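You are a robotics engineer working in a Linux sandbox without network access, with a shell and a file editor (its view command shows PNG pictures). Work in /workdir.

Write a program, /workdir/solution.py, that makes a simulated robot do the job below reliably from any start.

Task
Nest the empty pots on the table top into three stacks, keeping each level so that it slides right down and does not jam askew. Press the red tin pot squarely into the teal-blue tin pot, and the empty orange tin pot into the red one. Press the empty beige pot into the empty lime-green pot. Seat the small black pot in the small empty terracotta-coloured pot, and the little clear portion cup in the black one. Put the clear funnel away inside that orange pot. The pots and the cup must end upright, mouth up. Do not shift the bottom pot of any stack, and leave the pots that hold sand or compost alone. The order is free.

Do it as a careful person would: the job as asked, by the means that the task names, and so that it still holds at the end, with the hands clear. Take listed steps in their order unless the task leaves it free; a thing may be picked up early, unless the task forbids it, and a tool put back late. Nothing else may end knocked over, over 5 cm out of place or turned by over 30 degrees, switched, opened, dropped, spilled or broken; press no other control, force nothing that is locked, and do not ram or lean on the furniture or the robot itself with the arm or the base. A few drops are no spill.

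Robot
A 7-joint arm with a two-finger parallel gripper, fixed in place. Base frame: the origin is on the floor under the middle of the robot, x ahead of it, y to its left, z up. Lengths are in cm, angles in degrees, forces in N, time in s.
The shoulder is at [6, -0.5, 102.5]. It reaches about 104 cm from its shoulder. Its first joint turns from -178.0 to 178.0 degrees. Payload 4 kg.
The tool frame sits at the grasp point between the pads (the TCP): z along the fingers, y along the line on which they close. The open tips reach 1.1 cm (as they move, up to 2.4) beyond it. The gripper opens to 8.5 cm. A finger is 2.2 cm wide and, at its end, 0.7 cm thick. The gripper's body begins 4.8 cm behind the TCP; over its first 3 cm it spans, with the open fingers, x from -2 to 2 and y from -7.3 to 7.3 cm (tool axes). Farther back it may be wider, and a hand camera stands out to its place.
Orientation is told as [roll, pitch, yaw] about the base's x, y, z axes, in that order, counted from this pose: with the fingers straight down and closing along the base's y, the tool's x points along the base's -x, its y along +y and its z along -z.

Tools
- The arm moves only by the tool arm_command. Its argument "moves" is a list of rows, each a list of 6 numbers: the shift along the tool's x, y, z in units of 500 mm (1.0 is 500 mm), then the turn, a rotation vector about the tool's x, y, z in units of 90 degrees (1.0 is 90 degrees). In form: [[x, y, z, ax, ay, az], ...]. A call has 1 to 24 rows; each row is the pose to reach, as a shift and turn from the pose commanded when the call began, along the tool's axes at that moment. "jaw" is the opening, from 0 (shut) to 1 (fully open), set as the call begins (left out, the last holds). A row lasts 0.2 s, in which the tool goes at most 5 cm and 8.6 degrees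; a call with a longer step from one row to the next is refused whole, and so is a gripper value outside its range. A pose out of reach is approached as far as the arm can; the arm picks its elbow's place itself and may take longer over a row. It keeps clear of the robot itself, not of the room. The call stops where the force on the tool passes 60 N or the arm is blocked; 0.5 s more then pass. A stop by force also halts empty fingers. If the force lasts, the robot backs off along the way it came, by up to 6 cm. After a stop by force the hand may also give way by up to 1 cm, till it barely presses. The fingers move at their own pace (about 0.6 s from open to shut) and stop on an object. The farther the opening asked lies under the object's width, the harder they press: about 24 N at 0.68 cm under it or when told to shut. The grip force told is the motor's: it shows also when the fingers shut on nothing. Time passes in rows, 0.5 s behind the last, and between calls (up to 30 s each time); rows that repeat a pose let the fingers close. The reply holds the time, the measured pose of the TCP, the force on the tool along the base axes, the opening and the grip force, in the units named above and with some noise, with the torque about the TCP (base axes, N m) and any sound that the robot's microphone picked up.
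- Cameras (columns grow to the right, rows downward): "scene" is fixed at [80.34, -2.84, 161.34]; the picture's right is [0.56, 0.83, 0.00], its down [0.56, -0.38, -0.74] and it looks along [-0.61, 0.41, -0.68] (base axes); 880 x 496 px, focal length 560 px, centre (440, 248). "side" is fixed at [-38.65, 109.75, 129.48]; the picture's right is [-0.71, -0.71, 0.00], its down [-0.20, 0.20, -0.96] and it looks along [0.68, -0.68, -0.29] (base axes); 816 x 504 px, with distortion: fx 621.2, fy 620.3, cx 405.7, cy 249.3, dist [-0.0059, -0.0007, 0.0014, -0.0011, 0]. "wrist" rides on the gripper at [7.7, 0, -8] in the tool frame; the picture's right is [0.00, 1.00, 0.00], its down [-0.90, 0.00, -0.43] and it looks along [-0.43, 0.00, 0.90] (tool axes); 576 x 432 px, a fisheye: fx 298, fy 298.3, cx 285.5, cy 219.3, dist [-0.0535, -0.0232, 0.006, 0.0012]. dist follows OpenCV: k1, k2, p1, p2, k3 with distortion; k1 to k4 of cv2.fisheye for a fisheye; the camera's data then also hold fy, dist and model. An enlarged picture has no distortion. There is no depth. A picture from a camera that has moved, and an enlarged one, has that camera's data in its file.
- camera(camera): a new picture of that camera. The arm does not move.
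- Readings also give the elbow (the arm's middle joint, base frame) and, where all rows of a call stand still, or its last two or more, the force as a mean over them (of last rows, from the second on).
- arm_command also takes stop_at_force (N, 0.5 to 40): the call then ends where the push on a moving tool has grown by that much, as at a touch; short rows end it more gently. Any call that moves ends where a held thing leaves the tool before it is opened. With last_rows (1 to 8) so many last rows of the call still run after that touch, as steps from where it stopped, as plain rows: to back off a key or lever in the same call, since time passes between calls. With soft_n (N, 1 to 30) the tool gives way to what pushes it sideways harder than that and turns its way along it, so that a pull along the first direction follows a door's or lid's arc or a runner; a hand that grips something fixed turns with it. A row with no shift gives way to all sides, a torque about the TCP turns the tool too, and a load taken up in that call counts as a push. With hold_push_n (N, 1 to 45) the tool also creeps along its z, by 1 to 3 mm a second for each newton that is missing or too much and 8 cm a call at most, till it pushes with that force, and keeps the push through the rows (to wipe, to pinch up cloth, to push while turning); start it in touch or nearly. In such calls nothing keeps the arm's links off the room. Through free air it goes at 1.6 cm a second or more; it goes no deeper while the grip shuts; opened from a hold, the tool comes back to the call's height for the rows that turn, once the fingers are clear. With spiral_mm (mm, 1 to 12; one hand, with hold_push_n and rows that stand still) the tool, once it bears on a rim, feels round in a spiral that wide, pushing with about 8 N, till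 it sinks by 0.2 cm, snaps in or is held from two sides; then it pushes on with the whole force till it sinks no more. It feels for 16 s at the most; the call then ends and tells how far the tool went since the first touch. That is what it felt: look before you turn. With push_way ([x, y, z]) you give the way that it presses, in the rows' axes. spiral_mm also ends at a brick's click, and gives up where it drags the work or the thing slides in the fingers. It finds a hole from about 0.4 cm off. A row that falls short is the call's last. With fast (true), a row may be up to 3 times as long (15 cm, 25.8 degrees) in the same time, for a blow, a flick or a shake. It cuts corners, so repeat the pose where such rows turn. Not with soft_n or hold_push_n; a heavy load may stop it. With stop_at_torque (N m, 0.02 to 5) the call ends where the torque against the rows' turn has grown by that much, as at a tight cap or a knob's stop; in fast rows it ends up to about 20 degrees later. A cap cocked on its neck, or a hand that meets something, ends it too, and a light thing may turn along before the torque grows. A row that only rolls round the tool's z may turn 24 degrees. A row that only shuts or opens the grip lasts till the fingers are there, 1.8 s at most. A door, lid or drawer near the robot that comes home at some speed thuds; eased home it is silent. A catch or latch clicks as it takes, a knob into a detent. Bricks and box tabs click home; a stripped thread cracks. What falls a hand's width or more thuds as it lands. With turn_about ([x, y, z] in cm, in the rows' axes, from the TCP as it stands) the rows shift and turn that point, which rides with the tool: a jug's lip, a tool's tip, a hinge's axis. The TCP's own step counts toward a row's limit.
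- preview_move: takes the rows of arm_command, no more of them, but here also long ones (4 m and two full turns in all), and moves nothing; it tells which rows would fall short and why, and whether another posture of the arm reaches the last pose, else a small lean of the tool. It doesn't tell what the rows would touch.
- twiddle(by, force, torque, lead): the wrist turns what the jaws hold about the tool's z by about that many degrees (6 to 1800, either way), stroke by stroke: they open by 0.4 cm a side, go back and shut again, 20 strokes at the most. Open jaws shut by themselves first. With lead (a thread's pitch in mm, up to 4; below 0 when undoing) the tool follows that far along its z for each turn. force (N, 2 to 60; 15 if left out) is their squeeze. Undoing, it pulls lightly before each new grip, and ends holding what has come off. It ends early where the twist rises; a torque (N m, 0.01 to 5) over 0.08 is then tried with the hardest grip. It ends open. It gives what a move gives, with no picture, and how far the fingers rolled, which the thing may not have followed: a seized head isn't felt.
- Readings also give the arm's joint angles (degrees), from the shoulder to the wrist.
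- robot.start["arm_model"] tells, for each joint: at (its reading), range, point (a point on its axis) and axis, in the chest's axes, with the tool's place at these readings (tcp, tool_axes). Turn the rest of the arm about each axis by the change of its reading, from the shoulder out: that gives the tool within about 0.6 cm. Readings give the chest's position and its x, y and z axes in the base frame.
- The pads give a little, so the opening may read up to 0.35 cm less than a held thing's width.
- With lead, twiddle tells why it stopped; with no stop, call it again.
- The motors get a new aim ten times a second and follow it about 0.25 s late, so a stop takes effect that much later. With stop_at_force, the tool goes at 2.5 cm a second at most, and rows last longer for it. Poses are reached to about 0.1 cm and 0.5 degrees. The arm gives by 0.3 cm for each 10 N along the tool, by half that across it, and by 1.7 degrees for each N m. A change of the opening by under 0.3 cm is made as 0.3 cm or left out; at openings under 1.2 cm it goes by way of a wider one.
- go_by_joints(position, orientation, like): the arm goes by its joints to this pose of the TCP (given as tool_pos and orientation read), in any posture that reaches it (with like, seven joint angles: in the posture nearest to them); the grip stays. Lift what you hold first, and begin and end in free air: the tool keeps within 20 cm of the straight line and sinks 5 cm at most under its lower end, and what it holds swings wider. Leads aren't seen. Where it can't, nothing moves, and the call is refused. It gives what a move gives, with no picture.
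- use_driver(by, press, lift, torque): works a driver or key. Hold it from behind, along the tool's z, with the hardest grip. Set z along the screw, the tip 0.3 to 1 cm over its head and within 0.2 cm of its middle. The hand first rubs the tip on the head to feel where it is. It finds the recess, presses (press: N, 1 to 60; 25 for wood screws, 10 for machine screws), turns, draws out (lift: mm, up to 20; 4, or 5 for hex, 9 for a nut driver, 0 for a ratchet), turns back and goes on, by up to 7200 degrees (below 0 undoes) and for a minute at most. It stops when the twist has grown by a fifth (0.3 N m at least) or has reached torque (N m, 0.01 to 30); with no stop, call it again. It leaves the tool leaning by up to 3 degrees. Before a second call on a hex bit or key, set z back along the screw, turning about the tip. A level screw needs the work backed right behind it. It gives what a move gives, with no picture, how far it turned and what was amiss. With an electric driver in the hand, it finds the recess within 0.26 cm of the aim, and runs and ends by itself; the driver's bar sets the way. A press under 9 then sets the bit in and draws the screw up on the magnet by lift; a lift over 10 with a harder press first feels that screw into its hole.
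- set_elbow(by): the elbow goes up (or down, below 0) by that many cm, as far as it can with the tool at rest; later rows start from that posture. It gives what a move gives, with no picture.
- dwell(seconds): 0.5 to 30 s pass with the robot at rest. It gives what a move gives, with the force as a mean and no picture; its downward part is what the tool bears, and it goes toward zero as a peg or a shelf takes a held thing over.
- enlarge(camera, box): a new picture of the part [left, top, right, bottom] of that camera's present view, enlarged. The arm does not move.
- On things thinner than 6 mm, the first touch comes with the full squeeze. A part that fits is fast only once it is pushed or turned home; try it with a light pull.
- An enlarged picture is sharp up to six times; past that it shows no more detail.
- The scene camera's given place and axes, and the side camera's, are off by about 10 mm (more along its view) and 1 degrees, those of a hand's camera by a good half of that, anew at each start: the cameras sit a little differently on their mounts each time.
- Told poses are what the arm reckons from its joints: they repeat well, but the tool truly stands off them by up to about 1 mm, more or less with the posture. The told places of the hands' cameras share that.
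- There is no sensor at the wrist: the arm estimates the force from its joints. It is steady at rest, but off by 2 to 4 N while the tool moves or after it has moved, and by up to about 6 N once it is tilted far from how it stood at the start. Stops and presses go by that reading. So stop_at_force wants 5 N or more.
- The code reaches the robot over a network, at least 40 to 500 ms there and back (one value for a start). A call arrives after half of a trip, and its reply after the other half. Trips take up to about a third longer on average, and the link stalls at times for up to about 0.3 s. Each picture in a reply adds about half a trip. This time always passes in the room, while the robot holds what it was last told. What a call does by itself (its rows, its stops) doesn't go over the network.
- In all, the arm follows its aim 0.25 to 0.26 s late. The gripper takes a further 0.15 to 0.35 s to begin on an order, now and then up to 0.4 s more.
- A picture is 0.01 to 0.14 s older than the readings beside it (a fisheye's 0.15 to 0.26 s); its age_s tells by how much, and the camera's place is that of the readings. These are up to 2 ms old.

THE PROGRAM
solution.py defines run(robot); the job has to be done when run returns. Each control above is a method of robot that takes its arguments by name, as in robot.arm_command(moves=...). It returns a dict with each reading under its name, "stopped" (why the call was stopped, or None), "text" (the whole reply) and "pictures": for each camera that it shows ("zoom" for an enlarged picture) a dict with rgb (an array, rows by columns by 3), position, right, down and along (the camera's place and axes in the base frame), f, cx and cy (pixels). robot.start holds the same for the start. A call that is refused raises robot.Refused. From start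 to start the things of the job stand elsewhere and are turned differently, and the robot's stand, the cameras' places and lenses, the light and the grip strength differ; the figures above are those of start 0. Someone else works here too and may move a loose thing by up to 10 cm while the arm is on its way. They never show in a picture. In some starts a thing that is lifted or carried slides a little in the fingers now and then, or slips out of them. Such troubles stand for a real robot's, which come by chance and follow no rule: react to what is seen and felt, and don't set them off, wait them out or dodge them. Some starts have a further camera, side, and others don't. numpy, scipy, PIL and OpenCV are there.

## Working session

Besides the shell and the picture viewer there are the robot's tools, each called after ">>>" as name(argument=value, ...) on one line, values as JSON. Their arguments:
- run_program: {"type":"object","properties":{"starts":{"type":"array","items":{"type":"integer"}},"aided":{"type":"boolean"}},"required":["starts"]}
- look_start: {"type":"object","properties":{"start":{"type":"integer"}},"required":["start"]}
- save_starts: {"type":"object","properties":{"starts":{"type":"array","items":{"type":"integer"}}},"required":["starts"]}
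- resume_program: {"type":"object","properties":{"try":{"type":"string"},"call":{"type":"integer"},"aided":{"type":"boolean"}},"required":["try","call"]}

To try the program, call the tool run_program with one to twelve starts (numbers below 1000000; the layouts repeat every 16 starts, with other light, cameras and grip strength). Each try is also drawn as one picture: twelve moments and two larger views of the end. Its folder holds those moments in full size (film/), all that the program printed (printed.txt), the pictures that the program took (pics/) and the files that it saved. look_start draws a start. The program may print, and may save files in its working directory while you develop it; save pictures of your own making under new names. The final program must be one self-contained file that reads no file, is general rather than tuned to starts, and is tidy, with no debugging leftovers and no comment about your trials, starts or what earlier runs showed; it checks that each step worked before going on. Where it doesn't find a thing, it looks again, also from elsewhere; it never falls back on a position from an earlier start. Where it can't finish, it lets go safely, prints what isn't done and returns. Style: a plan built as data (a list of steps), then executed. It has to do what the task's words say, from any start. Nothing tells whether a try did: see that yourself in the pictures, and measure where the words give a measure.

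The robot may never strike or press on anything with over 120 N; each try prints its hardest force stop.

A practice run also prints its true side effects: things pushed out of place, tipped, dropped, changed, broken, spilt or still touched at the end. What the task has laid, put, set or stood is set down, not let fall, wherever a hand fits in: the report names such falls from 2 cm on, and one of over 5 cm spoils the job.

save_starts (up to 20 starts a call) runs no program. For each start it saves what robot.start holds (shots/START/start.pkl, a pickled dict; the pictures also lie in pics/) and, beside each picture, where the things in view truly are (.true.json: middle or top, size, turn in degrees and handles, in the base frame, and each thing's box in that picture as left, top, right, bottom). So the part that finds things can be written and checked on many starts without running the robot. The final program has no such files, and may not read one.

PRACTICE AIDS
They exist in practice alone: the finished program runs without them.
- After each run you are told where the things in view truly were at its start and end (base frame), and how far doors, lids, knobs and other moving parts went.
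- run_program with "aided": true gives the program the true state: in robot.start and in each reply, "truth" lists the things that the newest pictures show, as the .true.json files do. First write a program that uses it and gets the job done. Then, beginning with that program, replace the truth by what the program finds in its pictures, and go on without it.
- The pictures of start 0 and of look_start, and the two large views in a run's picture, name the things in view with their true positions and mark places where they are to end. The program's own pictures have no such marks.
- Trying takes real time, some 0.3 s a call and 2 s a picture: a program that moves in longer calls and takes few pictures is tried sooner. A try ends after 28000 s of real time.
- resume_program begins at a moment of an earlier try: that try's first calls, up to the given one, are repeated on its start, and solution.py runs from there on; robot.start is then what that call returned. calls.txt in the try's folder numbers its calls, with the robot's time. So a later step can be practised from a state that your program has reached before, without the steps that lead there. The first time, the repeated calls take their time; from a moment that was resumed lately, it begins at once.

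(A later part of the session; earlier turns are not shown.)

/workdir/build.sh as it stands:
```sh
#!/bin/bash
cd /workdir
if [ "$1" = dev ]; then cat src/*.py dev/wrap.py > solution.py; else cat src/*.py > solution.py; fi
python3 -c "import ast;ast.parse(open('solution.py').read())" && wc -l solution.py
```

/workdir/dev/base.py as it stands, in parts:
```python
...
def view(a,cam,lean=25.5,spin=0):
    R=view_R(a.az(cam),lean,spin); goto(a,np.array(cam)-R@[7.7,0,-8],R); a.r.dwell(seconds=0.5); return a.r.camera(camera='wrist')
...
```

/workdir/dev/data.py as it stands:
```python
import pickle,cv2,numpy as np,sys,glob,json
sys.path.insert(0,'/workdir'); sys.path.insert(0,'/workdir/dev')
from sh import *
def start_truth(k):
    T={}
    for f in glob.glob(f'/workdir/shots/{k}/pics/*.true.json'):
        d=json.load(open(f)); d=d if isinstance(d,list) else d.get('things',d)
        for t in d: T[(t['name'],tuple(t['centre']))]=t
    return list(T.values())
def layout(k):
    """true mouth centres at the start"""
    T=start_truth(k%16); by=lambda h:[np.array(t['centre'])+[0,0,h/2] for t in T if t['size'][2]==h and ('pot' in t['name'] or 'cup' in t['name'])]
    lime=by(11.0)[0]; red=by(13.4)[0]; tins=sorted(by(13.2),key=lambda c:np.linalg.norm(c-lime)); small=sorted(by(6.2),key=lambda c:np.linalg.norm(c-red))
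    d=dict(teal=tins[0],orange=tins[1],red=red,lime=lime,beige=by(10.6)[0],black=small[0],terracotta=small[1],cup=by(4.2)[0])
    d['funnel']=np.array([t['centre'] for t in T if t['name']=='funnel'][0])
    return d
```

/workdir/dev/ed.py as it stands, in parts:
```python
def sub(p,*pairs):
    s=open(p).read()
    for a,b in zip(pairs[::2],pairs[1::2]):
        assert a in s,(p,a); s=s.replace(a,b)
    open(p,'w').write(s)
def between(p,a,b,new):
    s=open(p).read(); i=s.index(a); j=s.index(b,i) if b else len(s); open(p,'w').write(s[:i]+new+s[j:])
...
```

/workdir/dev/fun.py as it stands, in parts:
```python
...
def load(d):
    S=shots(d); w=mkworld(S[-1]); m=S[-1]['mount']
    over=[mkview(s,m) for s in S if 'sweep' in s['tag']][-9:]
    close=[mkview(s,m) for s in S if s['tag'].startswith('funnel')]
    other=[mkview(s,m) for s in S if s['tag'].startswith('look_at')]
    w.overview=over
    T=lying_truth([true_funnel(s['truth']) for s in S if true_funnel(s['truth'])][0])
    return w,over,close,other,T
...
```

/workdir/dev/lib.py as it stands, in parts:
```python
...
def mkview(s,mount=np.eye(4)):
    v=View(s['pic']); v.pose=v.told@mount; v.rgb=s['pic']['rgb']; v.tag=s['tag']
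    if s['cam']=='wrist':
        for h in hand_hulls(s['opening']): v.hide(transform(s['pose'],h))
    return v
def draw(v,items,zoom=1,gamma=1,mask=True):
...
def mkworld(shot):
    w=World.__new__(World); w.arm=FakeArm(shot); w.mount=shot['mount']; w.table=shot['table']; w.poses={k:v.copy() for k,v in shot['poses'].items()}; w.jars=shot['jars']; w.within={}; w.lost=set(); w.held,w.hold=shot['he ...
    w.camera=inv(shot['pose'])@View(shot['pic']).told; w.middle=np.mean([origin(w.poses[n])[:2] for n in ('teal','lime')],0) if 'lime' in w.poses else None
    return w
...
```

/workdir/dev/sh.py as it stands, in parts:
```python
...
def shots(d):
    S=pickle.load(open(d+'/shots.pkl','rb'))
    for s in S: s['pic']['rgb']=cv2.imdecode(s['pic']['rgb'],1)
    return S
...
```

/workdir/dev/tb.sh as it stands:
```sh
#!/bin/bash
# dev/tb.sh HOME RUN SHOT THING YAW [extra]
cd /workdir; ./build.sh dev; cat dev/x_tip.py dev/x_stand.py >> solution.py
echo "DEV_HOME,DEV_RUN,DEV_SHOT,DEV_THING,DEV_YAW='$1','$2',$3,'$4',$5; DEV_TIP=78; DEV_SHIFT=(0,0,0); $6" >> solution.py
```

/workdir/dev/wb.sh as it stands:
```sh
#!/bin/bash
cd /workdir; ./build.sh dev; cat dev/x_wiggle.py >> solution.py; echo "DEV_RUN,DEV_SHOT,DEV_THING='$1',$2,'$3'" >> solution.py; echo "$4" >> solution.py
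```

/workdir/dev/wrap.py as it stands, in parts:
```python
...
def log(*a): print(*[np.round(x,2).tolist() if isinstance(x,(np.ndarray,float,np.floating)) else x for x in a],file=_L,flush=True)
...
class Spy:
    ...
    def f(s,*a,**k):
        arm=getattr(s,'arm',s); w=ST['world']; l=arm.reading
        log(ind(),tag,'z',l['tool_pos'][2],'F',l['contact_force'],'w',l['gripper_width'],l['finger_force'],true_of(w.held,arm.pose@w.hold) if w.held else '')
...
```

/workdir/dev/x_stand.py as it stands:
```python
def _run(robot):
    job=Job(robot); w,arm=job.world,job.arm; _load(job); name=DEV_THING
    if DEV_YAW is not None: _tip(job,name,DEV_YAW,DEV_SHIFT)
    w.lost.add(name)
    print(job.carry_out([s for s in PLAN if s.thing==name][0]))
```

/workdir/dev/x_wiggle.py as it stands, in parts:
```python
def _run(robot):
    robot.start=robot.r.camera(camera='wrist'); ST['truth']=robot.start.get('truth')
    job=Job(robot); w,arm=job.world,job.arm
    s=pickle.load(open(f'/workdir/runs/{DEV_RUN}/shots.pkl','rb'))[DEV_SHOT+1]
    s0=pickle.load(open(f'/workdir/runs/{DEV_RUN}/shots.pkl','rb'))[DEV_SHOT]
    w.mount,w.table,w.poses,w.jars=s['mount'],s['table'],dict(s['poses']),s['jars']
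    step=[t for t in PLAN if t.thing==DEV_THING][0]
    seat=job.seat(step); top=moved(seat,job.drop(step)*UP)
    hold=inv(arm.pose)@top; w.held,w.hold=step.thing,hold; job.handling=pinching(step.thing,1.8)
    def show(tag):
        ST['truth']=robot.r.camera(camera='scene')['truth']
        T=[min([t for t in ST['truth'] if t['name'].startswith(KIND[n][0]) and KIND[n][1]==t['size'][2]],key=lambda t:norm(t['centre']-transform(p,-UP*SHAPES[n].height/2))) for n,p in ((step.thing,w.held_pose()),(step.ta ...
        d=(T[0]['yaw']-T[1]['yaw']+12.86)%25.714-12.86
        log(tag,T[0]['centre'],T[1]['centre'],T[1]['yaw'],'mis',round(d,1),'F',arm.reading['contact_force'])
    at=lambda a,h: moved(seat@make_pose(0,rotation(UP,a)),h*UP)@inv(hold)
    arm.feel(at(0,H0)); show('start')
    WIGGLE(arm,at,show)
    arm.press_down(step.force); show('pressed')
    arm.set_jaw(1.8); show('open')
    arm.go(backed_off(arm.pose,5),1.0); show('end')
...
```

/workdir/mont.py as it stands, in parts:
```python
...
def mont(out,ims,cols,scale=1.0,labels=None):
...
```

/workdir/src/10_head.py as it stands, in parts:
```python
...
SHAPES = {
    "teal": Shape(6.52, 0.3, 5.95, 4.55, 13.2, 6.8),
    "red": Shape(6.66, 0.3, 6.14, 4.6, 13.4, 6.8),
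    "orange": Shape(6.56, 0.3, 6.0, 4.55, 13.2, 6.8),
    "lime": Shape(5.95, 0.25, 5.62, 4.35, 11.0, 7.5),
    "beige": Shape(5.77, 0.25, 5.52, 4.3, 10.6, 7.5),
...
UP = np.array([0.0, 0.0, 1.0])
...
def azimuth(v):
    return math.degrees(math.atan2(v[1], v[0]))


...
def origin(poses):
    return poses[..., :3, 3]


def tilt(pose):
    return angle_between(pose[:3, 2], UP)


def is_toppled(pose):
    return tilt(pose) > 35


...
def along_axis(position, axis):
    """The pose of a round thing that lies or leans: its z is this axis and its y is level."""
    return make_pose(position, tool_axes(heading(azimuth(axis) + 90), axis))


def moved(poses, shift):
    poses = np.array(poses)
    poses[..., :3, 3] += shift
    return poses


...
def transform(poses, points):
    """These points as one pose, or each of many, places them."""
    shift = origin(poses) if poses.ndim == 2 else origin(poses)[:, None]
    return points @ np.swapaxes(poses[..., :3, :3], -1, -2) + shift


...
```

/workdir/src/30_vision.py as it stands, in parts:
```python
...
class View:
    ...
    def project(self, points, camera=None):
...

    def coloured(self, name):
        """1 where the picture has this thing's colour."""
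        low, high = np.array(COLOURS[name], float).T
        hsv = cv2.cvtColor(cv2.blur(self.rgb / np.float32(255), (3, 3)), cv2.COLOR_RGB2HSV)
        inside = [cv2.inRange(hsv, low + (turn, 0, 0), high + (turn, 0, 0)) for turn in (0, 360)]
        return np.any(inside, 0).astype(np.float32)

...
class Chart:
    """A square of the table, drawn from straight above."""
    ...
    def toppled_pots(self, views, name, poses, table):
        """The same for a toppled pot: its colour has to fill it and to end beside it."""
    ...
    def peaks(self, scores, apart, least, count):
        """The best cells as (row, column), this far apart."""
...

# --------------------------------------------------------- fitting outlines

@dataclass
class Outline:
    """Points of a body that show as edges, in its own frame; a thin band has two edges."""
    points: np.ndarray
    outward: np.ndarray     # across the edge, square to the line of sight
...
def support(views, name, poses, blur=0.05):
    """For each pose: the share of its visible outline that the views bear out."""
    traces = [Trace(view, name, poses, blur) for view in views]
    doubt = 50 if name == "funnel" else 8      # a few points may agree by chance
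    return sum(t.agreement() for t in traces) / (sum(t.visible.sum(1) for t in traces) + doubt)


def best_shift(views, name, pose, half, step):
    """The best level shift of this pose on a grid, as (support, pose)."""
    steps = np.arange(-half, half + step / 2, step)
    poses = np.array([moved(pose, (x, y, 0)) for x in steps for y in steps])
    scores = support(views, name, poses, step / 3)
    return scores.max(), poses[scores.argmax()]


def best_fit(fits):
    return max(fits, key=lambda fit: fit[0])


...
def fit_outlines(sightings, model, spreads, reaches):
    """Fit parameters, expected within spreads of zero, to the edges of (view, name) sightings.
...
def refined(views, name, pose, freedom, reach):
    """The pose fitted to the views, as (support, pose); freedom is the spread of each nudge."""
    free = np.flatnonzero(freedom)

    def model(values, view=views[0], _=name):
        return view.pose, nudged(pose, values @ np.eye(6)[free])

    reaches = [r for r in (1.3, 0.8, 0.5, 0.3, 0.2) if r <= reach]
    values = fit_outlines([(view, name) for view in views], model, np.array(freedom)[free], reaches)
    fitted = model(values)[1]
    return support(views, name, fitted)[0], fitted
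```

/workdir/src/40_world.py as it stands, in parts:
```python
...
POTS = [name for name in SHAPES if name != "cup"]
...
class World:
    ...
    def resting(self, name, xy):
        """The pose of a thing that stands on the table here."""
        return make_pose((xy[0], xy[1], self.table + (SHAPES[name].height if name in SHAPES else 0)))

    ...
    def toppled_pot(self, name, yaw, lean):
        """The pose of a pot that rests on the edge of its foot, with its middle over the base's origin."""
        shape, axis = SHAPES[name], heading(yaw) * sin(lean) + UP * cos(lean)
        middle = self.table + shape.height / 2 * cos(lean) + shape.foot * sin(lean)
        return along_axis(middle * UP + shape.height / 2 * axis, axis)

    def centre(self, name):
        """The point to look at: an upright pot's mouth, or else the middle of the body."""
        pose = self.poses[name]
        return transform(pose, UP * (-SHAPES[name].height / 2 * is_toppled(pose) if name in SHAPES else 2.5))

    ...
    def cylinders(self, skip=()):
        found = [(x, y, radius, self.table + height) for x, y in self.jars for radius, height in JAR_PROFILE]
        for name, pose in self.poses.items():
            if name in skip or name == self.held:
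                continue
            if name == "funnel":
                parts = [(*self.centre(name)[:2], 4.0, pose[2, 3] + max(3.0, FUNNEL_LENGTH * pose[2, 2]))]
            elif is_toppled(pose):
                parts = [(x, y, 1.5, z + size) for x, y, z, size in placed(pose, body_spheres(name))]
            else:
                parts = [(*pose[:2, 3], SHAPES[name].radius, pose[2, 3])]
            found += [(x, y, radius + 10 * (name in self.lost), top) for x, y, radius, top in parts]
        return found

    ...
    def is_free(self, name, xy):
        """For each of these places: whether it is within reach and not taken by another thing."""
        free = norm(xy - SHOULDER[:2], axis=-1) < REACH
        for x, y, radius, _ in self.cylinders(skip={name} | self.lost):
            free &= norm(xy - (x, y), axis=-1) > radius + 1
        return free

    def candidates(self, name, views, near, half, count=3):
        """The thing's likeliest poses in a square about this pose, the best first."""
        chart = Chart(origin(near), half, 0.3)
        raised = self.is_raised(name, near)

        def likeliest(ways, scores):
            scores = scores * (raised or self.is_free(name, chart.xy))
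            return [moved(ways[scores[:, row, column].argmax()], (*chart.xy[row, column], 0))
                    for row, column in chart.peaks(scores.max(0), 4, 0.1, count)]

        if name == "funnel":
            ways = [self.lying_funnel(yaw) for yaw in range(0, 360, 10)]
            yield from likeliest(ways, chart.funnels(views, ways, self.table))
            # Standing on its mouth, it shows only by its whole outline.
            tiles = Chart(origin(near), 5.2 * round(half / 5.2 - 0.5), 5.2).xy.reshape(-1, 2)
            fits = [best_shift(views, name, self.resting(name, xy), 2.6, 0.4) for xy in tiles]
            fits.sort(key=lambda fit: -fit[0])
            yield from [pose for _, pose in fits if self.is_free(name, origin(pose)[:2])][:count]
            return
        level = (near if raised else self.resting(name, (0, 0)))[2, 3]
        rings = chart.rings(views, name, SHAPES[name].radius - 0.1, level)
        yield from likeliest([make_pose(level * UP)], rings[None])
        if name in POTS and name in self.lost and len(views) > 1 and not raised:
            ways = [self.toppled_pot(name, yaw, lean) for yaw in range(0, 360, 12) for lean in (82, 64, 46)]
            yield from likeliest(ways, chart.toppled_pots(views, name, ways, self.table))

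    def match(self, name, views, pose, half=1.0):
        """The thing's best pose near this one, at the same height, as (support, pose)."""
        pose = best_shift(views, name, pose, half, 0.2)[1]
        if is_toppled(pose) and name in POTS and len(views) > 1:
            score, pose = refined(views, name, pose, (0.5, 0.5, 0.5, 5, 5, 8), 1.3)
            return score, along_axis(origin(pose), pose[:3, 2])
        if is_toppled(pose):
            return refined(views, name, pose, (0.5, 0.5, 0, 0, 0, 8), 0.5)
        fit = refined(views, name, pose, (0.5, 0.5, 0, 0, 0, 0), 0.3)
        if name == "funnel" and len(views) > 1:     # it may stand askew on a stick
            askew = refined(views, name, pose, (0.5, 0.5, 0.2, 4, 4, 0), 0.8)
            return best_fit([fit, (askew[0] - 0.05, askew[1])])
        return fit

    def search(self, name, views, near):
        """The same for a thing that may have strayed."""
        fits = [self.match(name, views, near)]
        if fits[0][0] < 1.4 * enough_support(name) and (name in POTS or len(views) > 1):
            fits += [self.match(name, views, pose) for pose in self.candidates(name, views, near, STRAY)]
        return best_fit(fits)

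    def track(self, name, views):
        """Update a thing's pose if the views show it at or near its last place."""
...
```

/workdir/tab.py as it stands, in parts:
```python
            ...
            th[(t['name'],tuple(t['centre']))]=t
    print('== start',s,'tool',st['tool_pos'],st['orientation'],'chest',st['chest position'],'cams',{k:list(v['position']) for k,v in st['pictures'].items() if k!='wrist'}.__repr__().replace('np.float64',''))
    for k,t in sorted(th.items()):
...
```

```bash
cd /workdir && cat runs/049*/log.txt | cut -c1-150
```

```text
Traceback (most recent call last):
  File "solution.py", line 1808, in run
    try: _run(Spy(robot))
         ~~~~^^^^^^^^^^^^
  File "solution.py", line 1814, in _run
    job=Job(robot); w,arm=job.world,job.arm
  File "solution.py", line 1343, in __init__
    self.world = World(robot, self.arm)
                 ~~~~~^^^^^^^^^^^^^^^^^
  File "solution.py", line 1804, in _i
    def _i(s,*a): _init(s,*a); ST['world']=s
                  ~~~~~^^^^^^
  File "solution.py", line 913, in __init__
    self.camera = inv(arm.pose) @ View(robot.start["pictures"]["wrist"]).told
                      ^^^^^^^^
  File "solution.py", line 353, in pose
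    axes = Rotation.from_euler("xyz", self.reading["orientation"], degrees=True).as_matrix()
                                      ~~~~~~~~~~~~^^^^^^^^^^^^^^^
KeyError: 'orientation'
```

```bash
cd /workdir && sed -i "s/robot.start=robot.r.camera(camera='wrist'); ST\['truth'\]=robot.start.get('truth')/robot.start={**robot.start,'pictures':robot.r.camera(camera='wrist')['pictures']}/" dev/x_wiggle.py && grep -n "robot.start" dev/x_wiggle.py && dev/wb.sh 047_start85 32 beige
```

```text
3:    robot.start={**robot.start,'pictures':robot.r.camera(camera='wrist')['pictures']}
1810 solution.py
```

>>> resume_program(try="047_start85", call=134, aided=true)

```text
start 85: the program ran to its end; ended at 353 s after 27 calls; force stops 0; side effects: none; picture: runs/050_start85/film.png
truly, at the start (base frame, cm): tin plant pot middle [43.9, 41.9, 91.7], turned -25.0 degrees; tin plant pot middle [22.6, 36.8, 91.6], turned 135.0 degrees; tin plant pot middle [36.1, 23.3, 91.6], turned 135.0 degrees; fibre plant pot middle [42.8, 58.2, 90.3], turned 135.0 degrees; fibre plant pot middle [28.3, 52.3, 90.5], turned 135.0 degrees; spare nursery pot middle [55.6, 32.3, 88.1], turned 50.0 degrees; spare nursery pot middle [11.3, 70.7, 88.1], turned 135.0 degrees; portion cup middle [4.2, 65.1, 87.1], turned 135.0 degrees; funnel middle [17.4, 58.2, 86.6], turned 100.0 degrees; pebble middle [8.9, 48.8, 90.9], turned -57.0 degrees; cork stopper middle [14.2, 22.7, 87.2], turned -175.0 degrees; cork stopper middle [3.8, 31.5, 87.2], turned 135.0 degrees; planting stick middle [21.8, 22.6, 85.2], turned 99.0 degrees; terrarium middle [0.8, 48.9, 98.5], turned 135.0 degrees; pebble middle [-0.2, 51.5, 91.0], turned -176.0 degrees; pebble middle [14.2, 57.1, 85.9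], turned 173.0 degrees
truly, at the end (base frame, cm): tin plant pot middle [22.4, 36.7, 95.6], turned -33.0 degrees; tin plant pot middle [22.4, 36.7, 91.6], turned 135.0 degrees; tin plant pot middle [22.4, 36.7, 97.8], turned 148.0 degrees; fibre plant pot middle [28.1, 52.3, 93.3], turned -162.0 degrees; fibre plant pot middle [28.1, 52.3, 90.5], turned 135.0 degrees; spare nursery pot middle [55.6, 32.3, 88.1], turned 50.0 degrees; spare nursery pot middle [11.3, 70.7, 88.1], turned 135.0 degrees; portion cup middle [4.2, 65.1, 87.1], turned 135.0 degrees; funnel middle [17.4, 58.2, 86.6], turned 100.0 degrees; planting stick middle [23.2, 60.2, 85.2], turned 78.0 degrees; planting stick middle [48.7, 46.2, 85.2], turned 105.0 degrees; moss scrap middle [25.4, 62.8, 85.4], turned -156.0 degrees; stray moss clump middle [34.1, 67.0, 85.6], turned -156.0 degrees; pebble middle [31.0, 68.3, 86.0], turned -116.0 degrees; pebble middle [14.2, 57.1, 85.9], turned 173.0 degrees; pebble middle [8.9, 48.8, 90.9], turned -57.0 degrees
```

```bash
cd /workdir && cat runs/050*/log.txt | cut -c1-150
```

```text
start [28.2, 52.1, 93.4] [28.2, 52.2, 90.5] 135.0 mis 8.6 F [1.2, 0.4, -0.9]
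0 [28.3, 52.1, 93.4] [28.3, 52.1, 90.5] 141.0 mis 11.6 F [1.3, -0.2, -0.5]
1 [28.3, 52.1, 93.4] [28.4, 52.2, 90.5] 124.0 mis 10.6 F [0.3, -1.1, 2.9]
2 [28.3, 52.2, 93.4] [28.3, 52.3, 90.5] 139.0 mis 11.6 F [1.8, -0.9, 6.9]
3 [28.2, 52.2, 93.3] [28.3, 52.3, 90.5] 125.0 mis 11.6 F [2.6, -3.0, 11.2]
4 [28.4, 52.2, 93.3] [28.4, 52.2, 90.5] 137.0 mis 11.6 F [5.2, -2.2, 16.2]
5 [28.3, 52.3, 93.3] [28.4, 52.3, 90.5] 127.0 mis 11.6 F [2.7, -3.9, 24.8]
6 [28.1, 52.2, 93.3] [28.2, 52.2, 90.5] 136.0 mis 11.6 F [4.6, -4.8, 34.3]
 341.4 #-1   pressed z 99.23 F [5.1, -0.8, 17.1] w 0.56 34.1 err [0.05, -0.01, -0.35] tilt 0.0/1
pressed [28.1, 52.3, 93.3] [28.1, 52.3, 90.5] 136.0 mis 10.6 F [5.1, -0.8, 17.1]
open [28.1, 52.3, 93.3] [28.1, 52.3, 90.5] 135.0 mis 11.6 F [1.8, -1.3, -0.2]
end [28.1, 52.3, 93.3] [28.1, 52.3, 90.5] 135.0 mis 11.6 F [1.2, -1.6, -0.7]
```

```bash
cd /workdir && python3 - <<'EOF'
import pickle,numpy as np
S=pickle.load(open('runs/037_start78/shots.pkl','rb'))
for i in (23,24,29,30,35,36): print(i,S[i]['tag'][:70])
print({n:np.round(p[:2,3]).tolist() for n,p in S[30]['poses'].items()}, np.round(S[30]['jars']).tolist())
EOF
sed -n '88p;118p;147p' runs/037_start78/calls.txt; dev/tb.sh 037_start78 037_start78 30 beige -40
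```

```text
23 carry_out:red/find_within:red,teal/look_at:
24 carry_out:orange/take:orange/grasp:orange/hover_over:orange
29 carry_out:orange/find_within:orange,red/look_at:
30 carry_out:beige/take:beige/grasp:beige/hover_over:beige
35 carry_out:beige/find_within:beige,lime/look_at:
36 carry_out:black/take:black/grasp:black/hover_over:black
{'teal': [30.0, 30.0], 'red': [30.0, 30.0], 'orange': [30.0, 30.0], 'lime': [35.0, 45.0], 'beige': [50.0, 51.0], 'terracotta': [18.0, 64.0], 'black': [65.0, 33.0]} [[8.0, 42.0], [34.0, 74.0], [75.0, 49.0], [67.0, 71.0]]
88 173.1 s dwell
118 226.2 s camera
147 278.7 s dwell
1810 solution.py
```

>>> resume_program(try="037_start78", call=118, aided=true)

```text
start 78: the program ran to its end; ended at 421 s after 112 calls; force stops 0; side effects: beige pot tipped; picture: runs/051_start78/film.png
truly, at the start (base frame, cm): tin plant pot middle [51.0, 34.8, 91.7], turned -25.0 degrees; tin plant pot middle [29.7, 29.7, 91.6], turned 135.0 degrees; tin plant pot middle [42.7, 11.9, 91.6], turned -113.0 degrees; fibre plant pot middle [49.9, 51.1, 90.3], turned 135.0 degrees; fibre plant pot middle [35.4, 45.3, 90.5], turned 135.0 degrees; spare nursery pot middle [65.1, 32.5, 88.1], turned 135.0 degrees; spare nursery pot middle [18.4, 63.6, 88.1], turned 135.0 degrees; portion cup middle [11.3, 58.0, 87.1], turned 135.0 degrees; funnel middle [24.4, 51.2, 86.6], turned 100.0 degrees; pebble middle [16.0, 41.7, 90.9], turned -57.0 degrees; terrarium middle [7.9, 41.9, 98.5], turned 135.0 degrees; pebble middle [6.9, 44.4, 91.0], turned -176.0 degrees; cork stopper middle [10.8, 24.4, 87.2], turned 135.0 degrees; pebble middle [21.3, 50.1, 85.9], turned 173.0 degrees; cork stopper middle [21.3, 15.6, 87.2], turned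 -175.0 degrees; planting stick middle [30.3, 53.2, 85.2], turned 78.0 degrees
truly, at the end (base frame, cm): tin plant pot middle [29.8, 30.0, 95.6], turned -31.0 degrees; tin plant pot middle [29.8, 30.0, 91.6], turned 136.0 degrees; tin plant pot middle [28.4, 29.7, 105.2], turned -128.0 degrees; fibre plant pot middle [60.8, 38.5, 90.1], turned 38.0 degrees; fibre plant pot middle [35.4, 45.3, 90.5], turned 135.0 degrees; spare nursery pot middle [66.2, 30.6, 88.1], turned 128.0 degrees; spare nursery pot middle [18.4, 63.6, 88.1], turned 135.0 degrees; portion cup middle [11.3, 58.0, 87.1], turned 135.0 degrees; funnel middle [24.4, 51.2, 86.6], turned 100.0 degrees; planting stick middle [56.9, 36.4, 85.2], turned 102.0 degrees; pebble middle [76.5, 46.6, 91.0], turned -92.0 degrees; terrarium middle [75.2, 49.1, 98.5], turned 135.0 degrees; pebble middle [79.3, 55.1, 90.6], turned -87.0 degrees; pebble middle [77.3, 57.0, 90.9], turned 163.0 degrees; creeping fig plant middle [54.6, 62.2, 87.6], turned 135.0 degrees; moss clump middle [65.3, 64.1, 89.9], turned 35.0 degrees
press the beige pot into the lime-green one: the hand has no room to take it
press the beige pot into the lime-green one: the hand has no room to take it
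press the beige pot into the lime-green one: the hand has no room to take it
press the beige pot into the lime-green one: the hand has no room to take it
False
```

```bash
cd /workdir && cat runs/051*/log.txt | cut -c1-150 | sed 's/  */ /g'
```

```text
tip 4.5
 230.3 #0 track beige 1 True [0.56] [49.81, 51.13, 95.66] err [-0.09, 0.03, 0.06] tilt 0.0/0
 235.8 #1 track beige 1 True [0.59] [49.84, 51.25, 95.66] err [-0.06, 0.15, 0.06] tilt 0.0/0
 238.0 #1 grasp z 95.78 F [-0.4, 0.5, 2.3] w 0.65 26.0 
 254.8 #1 == STEP press the beige pot into the lime-green one
 263.9 #3 nested beige 2 0.0 shift [-9.61, -4.98, -0.49] err [-35.35, 1.77, 2.38] tilt 3.2/82
 263.9 #3 within beige False [0.05, 0.1] rise -0.4 off 15.7 err [-10.96, 12.75, 0.26] tilt 0.0/82
 263.9 #3 locate beige
 272.7 #4 track beige 1 False [0.09, 0.11, 0.07, 0.05] [49.84, 51.25, 95.66] err [-10.96, 12.75, 0.26] tilt 0.0/82
 276.4 #5 track beige 2 False [0.08, 0.21, 0.12, 0.11] [49.84, 51.25, 95.66] err [-10.96, 12.75, 0.26] tilt 0.0/82
 283.7 #6 track beige 3 False [0.06, 0.17, 0.1, 0.09] [49.84, 51.25, 95.66] err [-10.96, 12.75, 0.26] tilt 0.0/82
 283.7 #6 sweep
 333.3 #16 track beige 1 False [0.11, 0.12, 0.11, 0.09] [58.61, 38.26, 95.66] err [-2.19, -0.24, 0.26] tilt 0.0/82
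 337.1 #17 track beige 2 True [0.11, 0.34, 0.17, 0.11] [66.27, 40.62, 87.81] err [1.37, -1.04, -3.44] tilt 77.6/82
 340.7 #17 RECOVER <run_path>.StepFailed: the hand has no room to take it
 355.4 #19 nested beige 2 0.0 shift [0.67, -0.18, -0.88] err [-24.67, 6.67, 1.98] tilt 1.9/82
 355.4 #19 within beige False [0.05, 0.06] rise -8.26 off 31.26 err [1.37, -1.04, -3.44] tilt 77.6/82
 355.4 #19 locate beige
 366.3 #20 track beige 1 True [0.39, 0.08, 0.08, 0.07] [66.12, 40.65, 87.81] err [1.22, -1.01, -3.44] tilt 77.6/82
 368.4 #20 RECOVER <run_path>.StepFailed: the hand has no room to take it
 381.7 #22 nested beige 2 0.0 shift [0.58, -0.22, -0.95] err [-24.72, 6.76, 1.92] tilt 3.4/82
 381.7 #22 within beige False [0.08, 0.07] rise -8.26 off 31.11 err [1.22, -1.01, -3.44] tilt 77.6/82
 381.7 #22 locate beige
 390.4 #23 track beige 1 True [0.38, 0.11, 0.09, 0.07] [66.18, 40.61, 87.81] err [1.28, -1.05, -3.44] tilt 77.6/82
 392.6 #23 RECOVER <run_path>.StepFailed: the hand has no room to take it
 406.9 #25 nested beige 2 0.0 shift [0.6, -0.27, -0.96] err [-24.71, 6.7, 1.91] tilt 3.1/82
 406.9 #25 within beige False [0.08, 0.03] rise -8.26 off 31.17 err [1.28, -1.05, -3.44] tilt 77.6/82
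 406.9 #25 locate beige
 413.9 #26 track beige 1 True [0.35, 0.09, 0.09, 0.06] [66.13, 40.66, 87.81] err [1.24, -1.01, -3.44] tilt 77.6/82
 415.9 #26 RECOVER <run_path>.StepFailed: the hand has no room to take it
 420.6 #26 ==> False cpu 48 MB 256
```

```bash
cd /workdir && cat dev/lib.py | head -60; cat dev/t_top2.py | head -50
```

```text
import glob,sys,time
sys.path.insert(0,'/workdir/dev')
from data import *
for _f in sorted(glob.glob('/workdir/src/*.py')): exec(compile(open(_f).read(),_f,'exec'))
np.set_printoptions(precision=2,suppress=True,linewidth=200)
def mkview(s,mount=np.eye(4)):
    v=View(s['pic']); v.pose=v.told@mount; v.rgb=s['pic']['rgb']; v.tag=s['tag']
    if s['cam']=='wrist':
        for h in hand_hulls(s['opening']): v.hide(transform(s['pose'],h))
    return v
def draw(v,items,zoom=1,gamma=1,mask=True):
    im=(255*(v.rgb[...,::-1]/255.)**gamma).astype(np.uint8); im=cv2.resize(im,None,fx=zoom,fy=zoom,interpolation=cv2.INTER_CUBIC)
    if mask:
        c,_=cv2.findContours(cv2.resize(v.clear,None,fx=zoom,fy=zoom).astype(np.uint8),cv2.RETR_LIST,cv2.CHAIN_APPROX_NONE); cv2.drawContours(im,c,-1,(255,255,0),1)
    for name,pose in items:
        t=Trace(v,name,pose,.05)
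        for sg,col in ((1,(255,0,255)),(-1,(0,160,0))):
            for p in (t.uv+t.normals*t.scale*sg*t.line.half_width[:,None])[0][t.visible[0]]:
                cv2.circle(im,tuple((((p+.5)*zoom-.5)*8).astype(int).tolist()),8,col,-1,cv2.LINE_AA,3)
    return im
class FakeArm:
    def __init__(s,shot): s.pose=shot['pose']; s.opening=shot['opening']
def mkworld(shot):
    w=World.__new__(World); w.arm=FakeArm(shot); w.mount=shot['mount']; w.table=shot['table']; w.poses={k:v.copy() for k,v in shot['poses'].items()}; w.jars=shot['jars']; w.within={}; w.lost=set(); w.held,w.hold=shot['held']; w.overview=[]
    w.camera=inv(shot['pose'])@View(shot['pic']).told; w.middle=np.mean([origin(w.poses[n])[:2] for n in ('teal','lime')],0) if 'lime' in w.poses else None
    return w
def mkjob(shot):
    j=Job.__new__(Job); j.world=mkworld(shot); j.arm=j.world.arm; return j
import sys; sys.path.insert(0,'/workdir/dev')
from lib import *
S=shots('/workdir/runs/037_start79'); name='red'
w=mkworld(S[21])
def tr(p): return transform(p,-UP*SHAPES[name].height/2),round(tilt(p),1),round(azimuth(p[:3,2]),1)
for ks,mid,half in (((21,22),(60.7,-1.4),13),((21,22,23),(60.7,-1.4),13),(range(24,33),w.middle,55)):
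    views=[mkview(S[k],S[k]['mount']) for k in ks]
    t=time.time()
    chart=Chart(mid,half,0.5); ways=[w.toppled_pot(name,y,l) for y in range(0,360,10) for l in (82,62,45)]
    sc=chart.toppled_pots(views,name,ways,w.table); print(time.time()-t)
    for r,c in chart.peaks(sc.max(0),4,0.1,3):
        p=moved(ways[sc[:,r,c].argmax()],(*chart.xy[r,c],0)); print(round(sc[:,r,c].max(),2),tr(p),end=' ')
        s,p=best_shift(views,name,p,1.0,0.2); print(round(s,2),end=' ')
        s,p=refined(views,name,p,(.5,.5,.5,5,5,8),1.3); print(round(s,2),tr(p))
        if s>.3: best=p
mont('/workdir/v/a.png',[draw(mkview(S[k],S[k]['mount']),[(name,best)],2)[200:700,100:800] for k in (21,23,33,35)],2)
```

```bash
cd /workdir && cat > dev/t_top3.py <<'EOF'
import sys; sys.path.insert(0,'/workdir/dev')
from lib import *
S=shots('/workdir/runs/051_start78'); name='beige'
best=S[20]['poses'][name]
ims=[]
for k in (4,5,6,16,17,20):
    v=mkview(S[k],S[k]['mount']); c=v.project(np.array([60.8,38.5,90.1])).astype(int)
    im=draw(v,[(name,best)],1); im=cv2.copyMakeBorder(im,200,200,200,200,0)[c[1]+60:c[1]+340,c[0]+60:c[0]+340]
    ims.append(cv2.resize(im,(350,350)))
mont('/workdir/v/a.png',ims,3)
EOF
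python3 dev/t_top3.py
```

```text
(no output)
```

View /workdir/v/a.png

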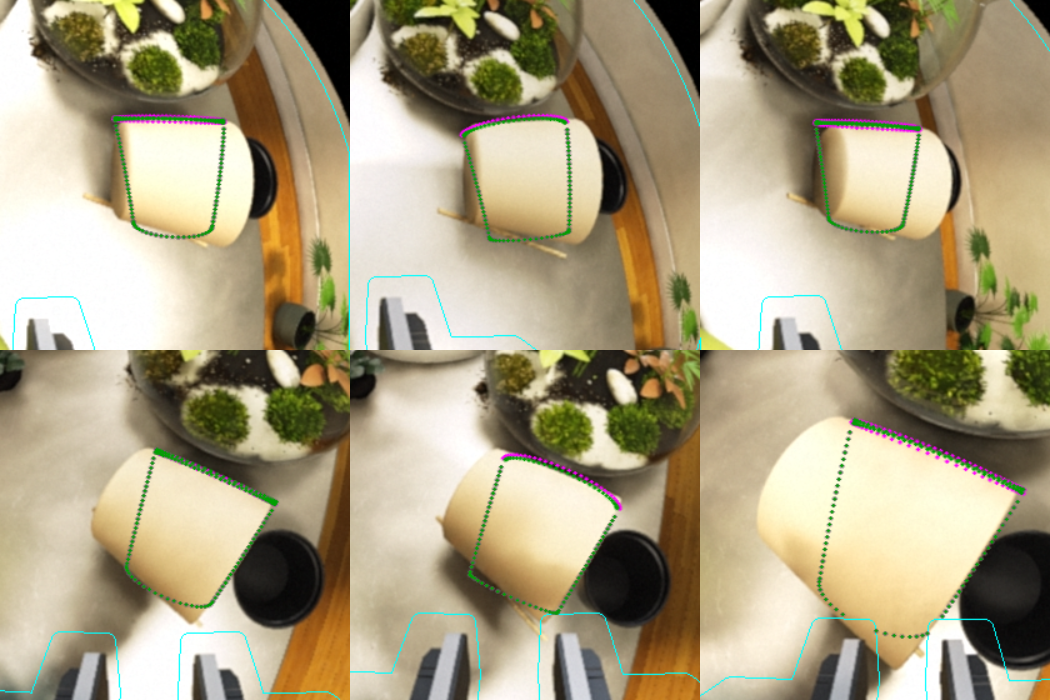

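```bash
cd /workdir && cat > dev/t_top4.py <<'EOF'
import sys; sys.path.insert(0,'/workdir/dev')
from lib import *
def tr(name,p): return transform(p,-UP*SHAPES[name].height/2),round(tilt(p),1),round(azimuth(p[:3,2]),1)
def fit(w,name,views,centre,lean):
    fits=[best_shift(views,name,moved(w.toppled_pot(name,yaw,lean),(*centre[:2],0)),2.5,0.5) for yaw in range(0,360,10)]
    fits.sort(key=lambda f:-f[0]); out=[]
    for s,p in fits[:2]:
        c=transform(p,-UP*SHAPES[name].height/2)
        def model(v,view=views[0],_=name): return view.pose,moved(w.toppled_pot(name,azimuth(p[:3,2])+v[2],tilt(p)+v[3]),(c[0]+v[0],c[1]+v[1],0))
        v=fit_outlines([(x,name) for x in views],model,np.array([.5,.5,8,5]),(1.3,.8,.5,.3,.2)); q=model(v)[1]
        out.append((support(views,name,q)[0],q,s))
    return best_fit(out)
for run,name,sets in (('051_start78','beige',(((4,5),(49.8,51.2),13),((4,5,6),(49.8,51.2),13),(range(7,16),None,55),((16,17),(58.6,38.3),13))),
                 ('037_start79','red',(((21,22),(60.7,-1.4),13),(range(24,33),None,55)))):
  S=shots('/workdir/runs/'+run); w=mkworld(S[sets[0][0][0]]); w.lost={name}
  print([ (t['centre'],t['tilt']) for t in S[sets[0][0][1]]['truth'] if t['tilt']>30 and 'pot' in t['name']])
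  for ks,mid,half in sets:
    views=[mkview(S[k],S[k]['mount']) for k in ks]; print('views',list(ks))
    chart=Chart(w.middle if mid is None else mid,half,0.3); ways=[w.toppled_pot(name,y,l) for y in range(0,360,12) for l in (82,64,46)]
    sc=chart.toppled_pots(views,name,ways,w.table)*w.is_free(name,chart.xy)
    for r,c in chart.peaks(sc.max(0),4,0.1,3):
        p=moved(ways[sc[:,r,c].argmax()],(*chart.xy[r,c],0)); print('  ',round(sc[:,r,c].max(),2),tr(name,p),end=' ')
        t=time.time(); s,q,s0=fit(w,name,views,chart.xy[r,c],tilt(p)); print(round(s0,2),round(s,2),tr(name,q),round(time.time()-t,1))
EOF
python3 dev/t_top4.py 2>&1 | sed 's/np.float64//g; s/array//g'
```

```text
[([28.4, 29.7, 105.2], 35), ([60.8, 38.5, 90.1], 82)]
views [4, 5]
   0.69 (([44.  , 58.6 , 90.06]), (82.0), -144.0) 0.09 0.1 (([44.04, 60.76, 89.9 ]), (84.0), 21.7) 2.5
   0.61 (([40.1 , 57.7 , 91.84]), (46.0), 96.0) 0.13 0.26 (([36.57, 56.41, 91.85]), (45.2), -44.1) 1.9
   0.56 (([59.3 , 39.4 , 90.06]), (82.0), -72.0) 0.63 0.65 (([60.71, 38.59, 90.22]), (79.9), -63.0) 2.7
views [4, 5, 6]
   0.65 (([41.  , 57.4 , 91.25]), (64.0), 12.0) 0.09 0.08 (([39.19, 55.89, 90.79]), (72.0), 78.0) 4.4
   0.6 (([44.3 , 59.8 , 90.06]), (82.0), -156.0) 0.1 0.07 (([44.29, 60.78, 89.97]), (83.0), 21.3) 3.8
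   0.55 (([58.1 , 40.3 , 91.25]), (64.0), 0.0) 0.43 0.64 (([60.73, 38.59, 90.22]), (80.0), -63.0) 3.7
views [7, 8, 9, 10, 11, 12, 13, 14, 15]
   0.69 (([56.77, 36.25, 90.06]), (82.0), -72.0) 0.17 0.58 (([60.8 , 38.51, 90.21]), (80.1), -63.0) 9.4
   0.66 (([ 82.57, -10.85,  90.06]), (82.0), 120.0) 0.04 0.03 (([82.82, -9.42, 90.11]), (81.4), 167.3) 10.6
   0.58 (([57.37, 32.05, 91.25]), (64.0), 96.0) 0.12 0.14 (([59.  , 35.37, 91.56]), (56.8), 75.5) 12.1
views [16, 17]
   0.83 (([57.3 , 36.7 , 90.06]), (82.0), 132.0) 0.22 0.18 (([58.4 , 37.6 , 89.82]), (84.8), -67.1) 2.3
   0.64 (([48.6 , 39.7 , 91.84]), (46.0), 24.0) 0.19 0.17 (([47.12, 38.45, 91.88]), (42.2), -4.8) 2.6
   0.64 (([62.4 , 37.  , 90.06]), (82.0), 48.0) 0.35 0.54 (([60.91, 38.29, 90.4 ]), (77.6), -63.5) 2.4
[([50.4, -3.9, 90.6], 83)]
views [21, 22]
   0.67 (([50.4 , -3.6 , 92.14]), (64.0), -156.0) 0.36 0.4 (([50.05, -4.25, 92.03]), (65.6), -154.3) 1.7
   0.58 (([54.3 , -2.1 , 90.56]), (82.0), 24.0) 0.22 0.72 (([50.47, -3.99, 90.64]), (81.2), -157.4) 1.7
   0.53 (([53.7 , -6.6 , 90.56]), (82.0), 120.0) 0.29 0.72 (([50.47, -3.99, 90.64]), (81.2), -157.4) 1.8
views [24, 25, 26, 27, 28, 29, 30, 31, 32]
   0.89 (([50.34, -3.62, 90.56]), (82.0), -156.0) 0.3 0.61 (([50.49, -3.9 , 90.49]), (82.7), -157.2) 7.7
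   0.64 (([47.34, -6.62, 92.14]), (64.0), 36.0) 0.23 0.61 (([50.47, -3.91, 90.52]), (82.3), -157.3) 8.0
   0.62 (([53.94, -1.82, 93.03]), (46.0), -156.0) 0.19 0.22 (([51.65, -3.33, 93.09]), (43.9), -157.9) 8.2
```

```bash
cd /workdir && cat dev/ed.py && python3 - <<'EOF'
import sys; sys.path.insert(0,'dev')
from ed import *
sub(V,'''    def coloured(self, name):
''','''    @functools.lru_cache(20)
    def coloured(self, name):
''')
sub(W,'''        if name in POTS and name in self.lost and len(views) > 1 and not raised:
            ways = [self.toppled_pot(name, yaw, lean) for yaw in range(0, 360, 12) for lean in (82, 64, 46)]
            yield from likeliest(ways, chart.toppled_pots(views, name, ways, self.table))

    def match(self, name, views, pose, half=1.0):
        """The thing's best pose near this one, at the same height, as (support, pose)."""
        pose = best_shift(views, name, pose, half, 0.2)[1]
        if is_toppled(pose) and name in POTS and len(views) > 1:
            score, pose = refined(views, name, pose, (0.5, 0.5, 0.5, 5, 5, 8), 1.3)
            return score, along_axis(origin(pose), pose[:3, 2])
''','''        if name in POTS and name in self.lost and len(views) > 1 and not raised:
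            # A toppled pot's colour tells where it lies, and its outline which way it points.
            ways = [self.toppled_pot(name, yaw, lean) for yaw in range(0, 360, 12) for lean in (82, 64, 46)]
            scores = chart.toppled_pots(views, name, ways, self.table).max(0) * self.is_free(name, chart.xy)
            for cell in chart.peaks(scores, 4, 0.1, count + 2):
                yield best_fit(best_shift(views, name, moved(way, (*chart.xy[cell], 0)), 2.8, 0.7)
                               for way in ways)[1]

    def fit_toppled(self, name, views, pose):
        """The fit of a pot that rests on the edge of its foot; it needs more support than an upright one."""
        x, y, _ = transform(pose, -SHAPES[name].height / 2 * UP)

        def model(values, view=views[0], _=name):
            way = self.toppled_pot(name, azimuth(pose[:3, 2]) + values[2], tilt(pose) + values[3])
            return view.pose, moved(way, (x + values[0], y + values[1], 0))

        sightings = [(view, name) for view in views]
        fitted = model(fit_outlines(sightings, model, np.array([0.5, 0.5, 8, 5]), REACHES))[1]
        return support(views, name, fitted)[0] - 0.1, fitted

    def match(self, name, views, pose, half=1.0):
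        """The thing's best pose near this one, at the same height, as (support, pose)."""
        pose = best_shift(views, name, pose, half, 0.2)[1]
        if is_toppled(pose) and name in POTS and len(views) > 1:
            return self.fit_toppled(name, views, pose)
''')
sub(V,'''    reaches = [r for r in (1.3, 0.8, 0.5, 0.3, 0.2) if r <= reach]
''','''    reaches = [r for r in REACHES if r <= reach]
''')
sub(V,'''# --------------------------------------------------------- fitting outlines

''','''# --------------------------------------------------------- fitting outlines

REACHES = (1.3, 0.8, 0.5, 0.3, 0.2)     # how far from an outline its edge is sought, round by round


''')
EOF
cat > dev/t_top4.py <<'EOF'
import sys; sys.path.insert(0,'/workdir/dev')
from lib import *
def tr(name,p): return f"{transform(p,-UP*SHAPES[name].height/2)} {tilt(p):.0f} {azimuth(p[:3,2]):.0f}"
for run,name,sets in (('051_start78','beige',(((4,5),(49.8,51.2),13),((4,5,6),(49.8,51.2),13),(range(7,16),None,55),((16,17),(58.6,38.3),13))),
                 ('037_start79','red',(((21,22),(60.7,-1.4),13),(range(24,33),None,55)))):
  S=shots('/workdir/runs/'+run); w=mkworld(S[sets[0][0][0]]); w.lost={name}
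  for ks,mid,half in sets:
    views=[mkview(S[k],S[k]['mount']) for k in ks]; t=time.time()
    C=[p for p in w.candidates(name,views,w.resting(name,w.middle if mid is None else mid),half) if is_toppled(p)]
    F=[w.match(name,views,p) for p in C]
    print('views',len(ks),round(time.time()-t,1),*[f"\n   {s:.2f} {tr(name,p)}" for s,p in F])
EOF
python3 dev/t_top4.py
```

```text
def sub(p,*pairs):
    s=open(p).read()
    for a,b in zip(pairs[::2],pairs[1::2]):
        assert a in s,(p,a); s=s.replace(a,b)
    open(p,'w').write(s)
def between(p,a,b,new):
    s=open(p).read(); i=s.index(a); j=s.index(b,i) if b else len(s); open(p,'w').write(s[:i]+new+s[j:])
H,A,V,W,J=('/workdir/src/'+n for n in ('10_head.py','20_arm.py','30_vision.py','40_world.py','50_job.py'))
views 2 7.2 
   0.01 [46.58 61.77 91.36] 62 13 
   0.08 [37.36 56.68 91.37] 61 -28 
   0.55 [60.71 38.59 90.23] 80 -63 
   0.01 [49.96 63.6  91.2 ] 65 157 
   0.09 [37.75 48.87 89.4 ] 90 -130
views 3 9.6 
   0.06 [37.14 57.23 89.59] 87 178 
   -0.01 [46.51 61.71 91.38] 61 13 
   0.54 [60.73 38.59 90.22] 80 -63 
   0.02 [52.39 65.64 91.19] 65 -105 
   -0.01 [38.1  63.31 91.79] 49 -28
views 9 49.4 
   0.12 [58.54 36.8  91.87] 43 52 
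   -0.05 [79.56 -8.56 91.12] 66 156 
   0.04 [59.18 35.68 91.51] 58 73 
   -0.04 [79.27 -0.71 91.88] 42 124 
   0.01 [17.32 54.74 91.29] 63 -23
views 2 7.3 
   0.44 [60.91 38.29 90.4 ] 78 -63 
   0.03 [50.35 36.84 90.2 ] 80 -162 
   0.44 [60.91 38.29 90.4 ] 78 -63 
   0.44 [60.91 38.29 90.4 ] 78 -63 
   -0.01 [50.64 43.66 91.76] 50 -130
views 2 6.2 
   0.62 [50.47 -3.99 90.64] 81 -157 
   0.62 [50.47 -3.99 90.64] 81 -157 
   0.62 [50.47 -3.99 90.64] 81 -157 
   0.62 [50.47 -3.99 90.64] 81 -157 
   0.62 [50.47 -3.99 90.64] 81 -157
views 9 60.9 
   0.51 [50.49 -3.9  90.49] 83 -157 
   0.51 [50.49 -3.9  90.49] 83 -157 
   0.51 [50.49 -3.9  90.49] 83 -157 
   0.51 [50.48 -3.91 90.5 ] 83 -157 
   0.51 [50.49 -3.9  90.49] 83 -157
```

```bash
cd /workdir && python3 - <<'EOF'
import sys; sys.path.insert(0,'dev')
from ed import *
between(W,'''        if name in POTS and name in self.lost and len(views) > 1 and not raised:''','''        if is_toppled(pose):
            return refined''','''        if name in POTS and name in self.lost and len(views) > 1 and not raised:
            ways = self.toppled_pots(name)
            yield from likeliest(ways, chart.toppled_pots(views, name, ways, self.table))

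    def fit_toppled(self, name, views, near):
        """The fit of a toppled pot hereabouts, whichever way it points; it needs extra support."""
        middle = -SHAPES[name].height / 2 * UP
        pose = best_fit(best_shift(views, name, moved(way, transform(near, middle) * (1, 1, 0)), 2.8, 0.7)
                        for way in self.toppled_pots(name))[1]

        def model(values, view=views[0], _=name):
            way = self.toppled_pot(name, azimuth(pose[:3, 2]) + values[2], tilt(pose) + values[3])
            return view.pose, moved(way, (*(transform(pose, middle)[:2] + values[:2]), 0))

        sightings = [(view, name) for view in views]
        fitted = model(fit_outlines(sightings, model, np.array([0.5, 0.5, 8, 5]), REACHES))[1]
        return support(views, name, fitted)[0] - 0.1, fitted

    def match(self, name, views, pose, half=1.0):
        """The thing's best pose near this one, at the same height, as (support, pose)."""
        if is_toppled(pose) and name in POTS and len(views) > 1:
            return self.fit_toppled(name, views, pose)
        pose = best_shift(views, name, pose, half, 0.2)[1]
''')
sub(W,'''    def centre(self, name):''','''    def toppled_pots(self, name):
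        """Such poses for all the ways in which it may lie, or lean on something."""
        return [self.toppled_pot(name, yaw, lean) for yaw in range(0, 360, 12) for lean in (82, 64, 46)]

    def centre(self, name):''')
sub(W,'''            return [moved(ways[scores[:, row, column].argmax()], (*chart.xy[row, column], 0))
                    for row, column in chart.peaks(scores.max(0), 4, 0.1, count)]
''','''            return [moved(ways[scores[:, row, column].argmax()], (*chart.xy[row, column], 0))
                    for row, column in chart.peaks(scores.max(0), 4, 0.1, count)]
''')
EOF
sed -i 's/,(range(7,16),None,55)//; s/,(range(24,33),None,55)/,/' dev/t_top4.py; python3 dev/t_top4.py
```

```text
views 2 4.7 
   0.02 [46.5  61.7  91.37] 62 12 
   0.08 [37.44 56.68 91.39] 61 -28 
   0.55 [60.71 38.59 90.23] 80 -63
views 3 7.6 
   0.05 [37.18 57.18 89.64] 87 178 
   -0.01 [46.55 61.75 91.37] 62 13 
   0.54 [60.73 38.59 90.22] 80 -63
views 2 4.4 
   0.42 [60.91 38.28 90.43] 77 -63 
   0.01 [50.18 36.86 90.98] 69 -165 
   0.44 [60.91 38.29 90.4 ] 78 -63
views 2 4.7 
   0.62 [50.47 -3.99 90.64] 81 -157 
   0.62 [50.47 -3.99 90.64] 81 -157 
   0.62 [50.47 -3.99 90.64] 81 -157
```

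```bash
cd /workdir && cat > dev/pts.py <<'EOF'
import sys,re
run=sys.argv[1]; calls=[(int(l.split()[0]),float(l.split()[1])) for l in open(f'runs/{run}/calls.txt') if l[0].isdigit()]
for l in open(f'runs/{run}/log.txt'):
    if '== STEP' in l:
        t=float(l.split()[0]); k=int(l.split()[1][1:]); c=max(c for c,x in calls if x<=t+0.7 and 'camera' in [m for m in open(f'runs/{run}/calls.txt') if m.split()[0]==str(c)][0])
        print('call',c-1,'(dwell) shot',k+1,l.split('STEP')[1].strip()[:30])
EOF
python3 dev/pts.py 047_start86; grep -c "locate" runs/047_start86/log.txt; sed -i "s/    job=Job(robot); w,arm=job.world,job.arm; _load/    robot.start={**robot.start,'pictures':robot.r.camera(camera='wrist')['pictures']}\n    job=Job(robot); w,arm=job.world,job.arm; _load/" dev/x_stand.py
```

```text
call 53 (dwell) shot 17 press the red pot into the tea
call 83 (dwell) shot 23 press the orange pot into the 
call 114 (dwell) shot 29 press the beige pot into the l
call 144 (dwell) shot 35 seat the black pot in the terr
call 174 (dwell) shot 41 seat the cup in the black pot
call 201 (dwell) shot 46 put the funnel away in the ora
3
```

```bash
cd /workdir && dev/tb.sh 047_start86 047_start86 35 black 170
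```

```text
1831 solution.py
```

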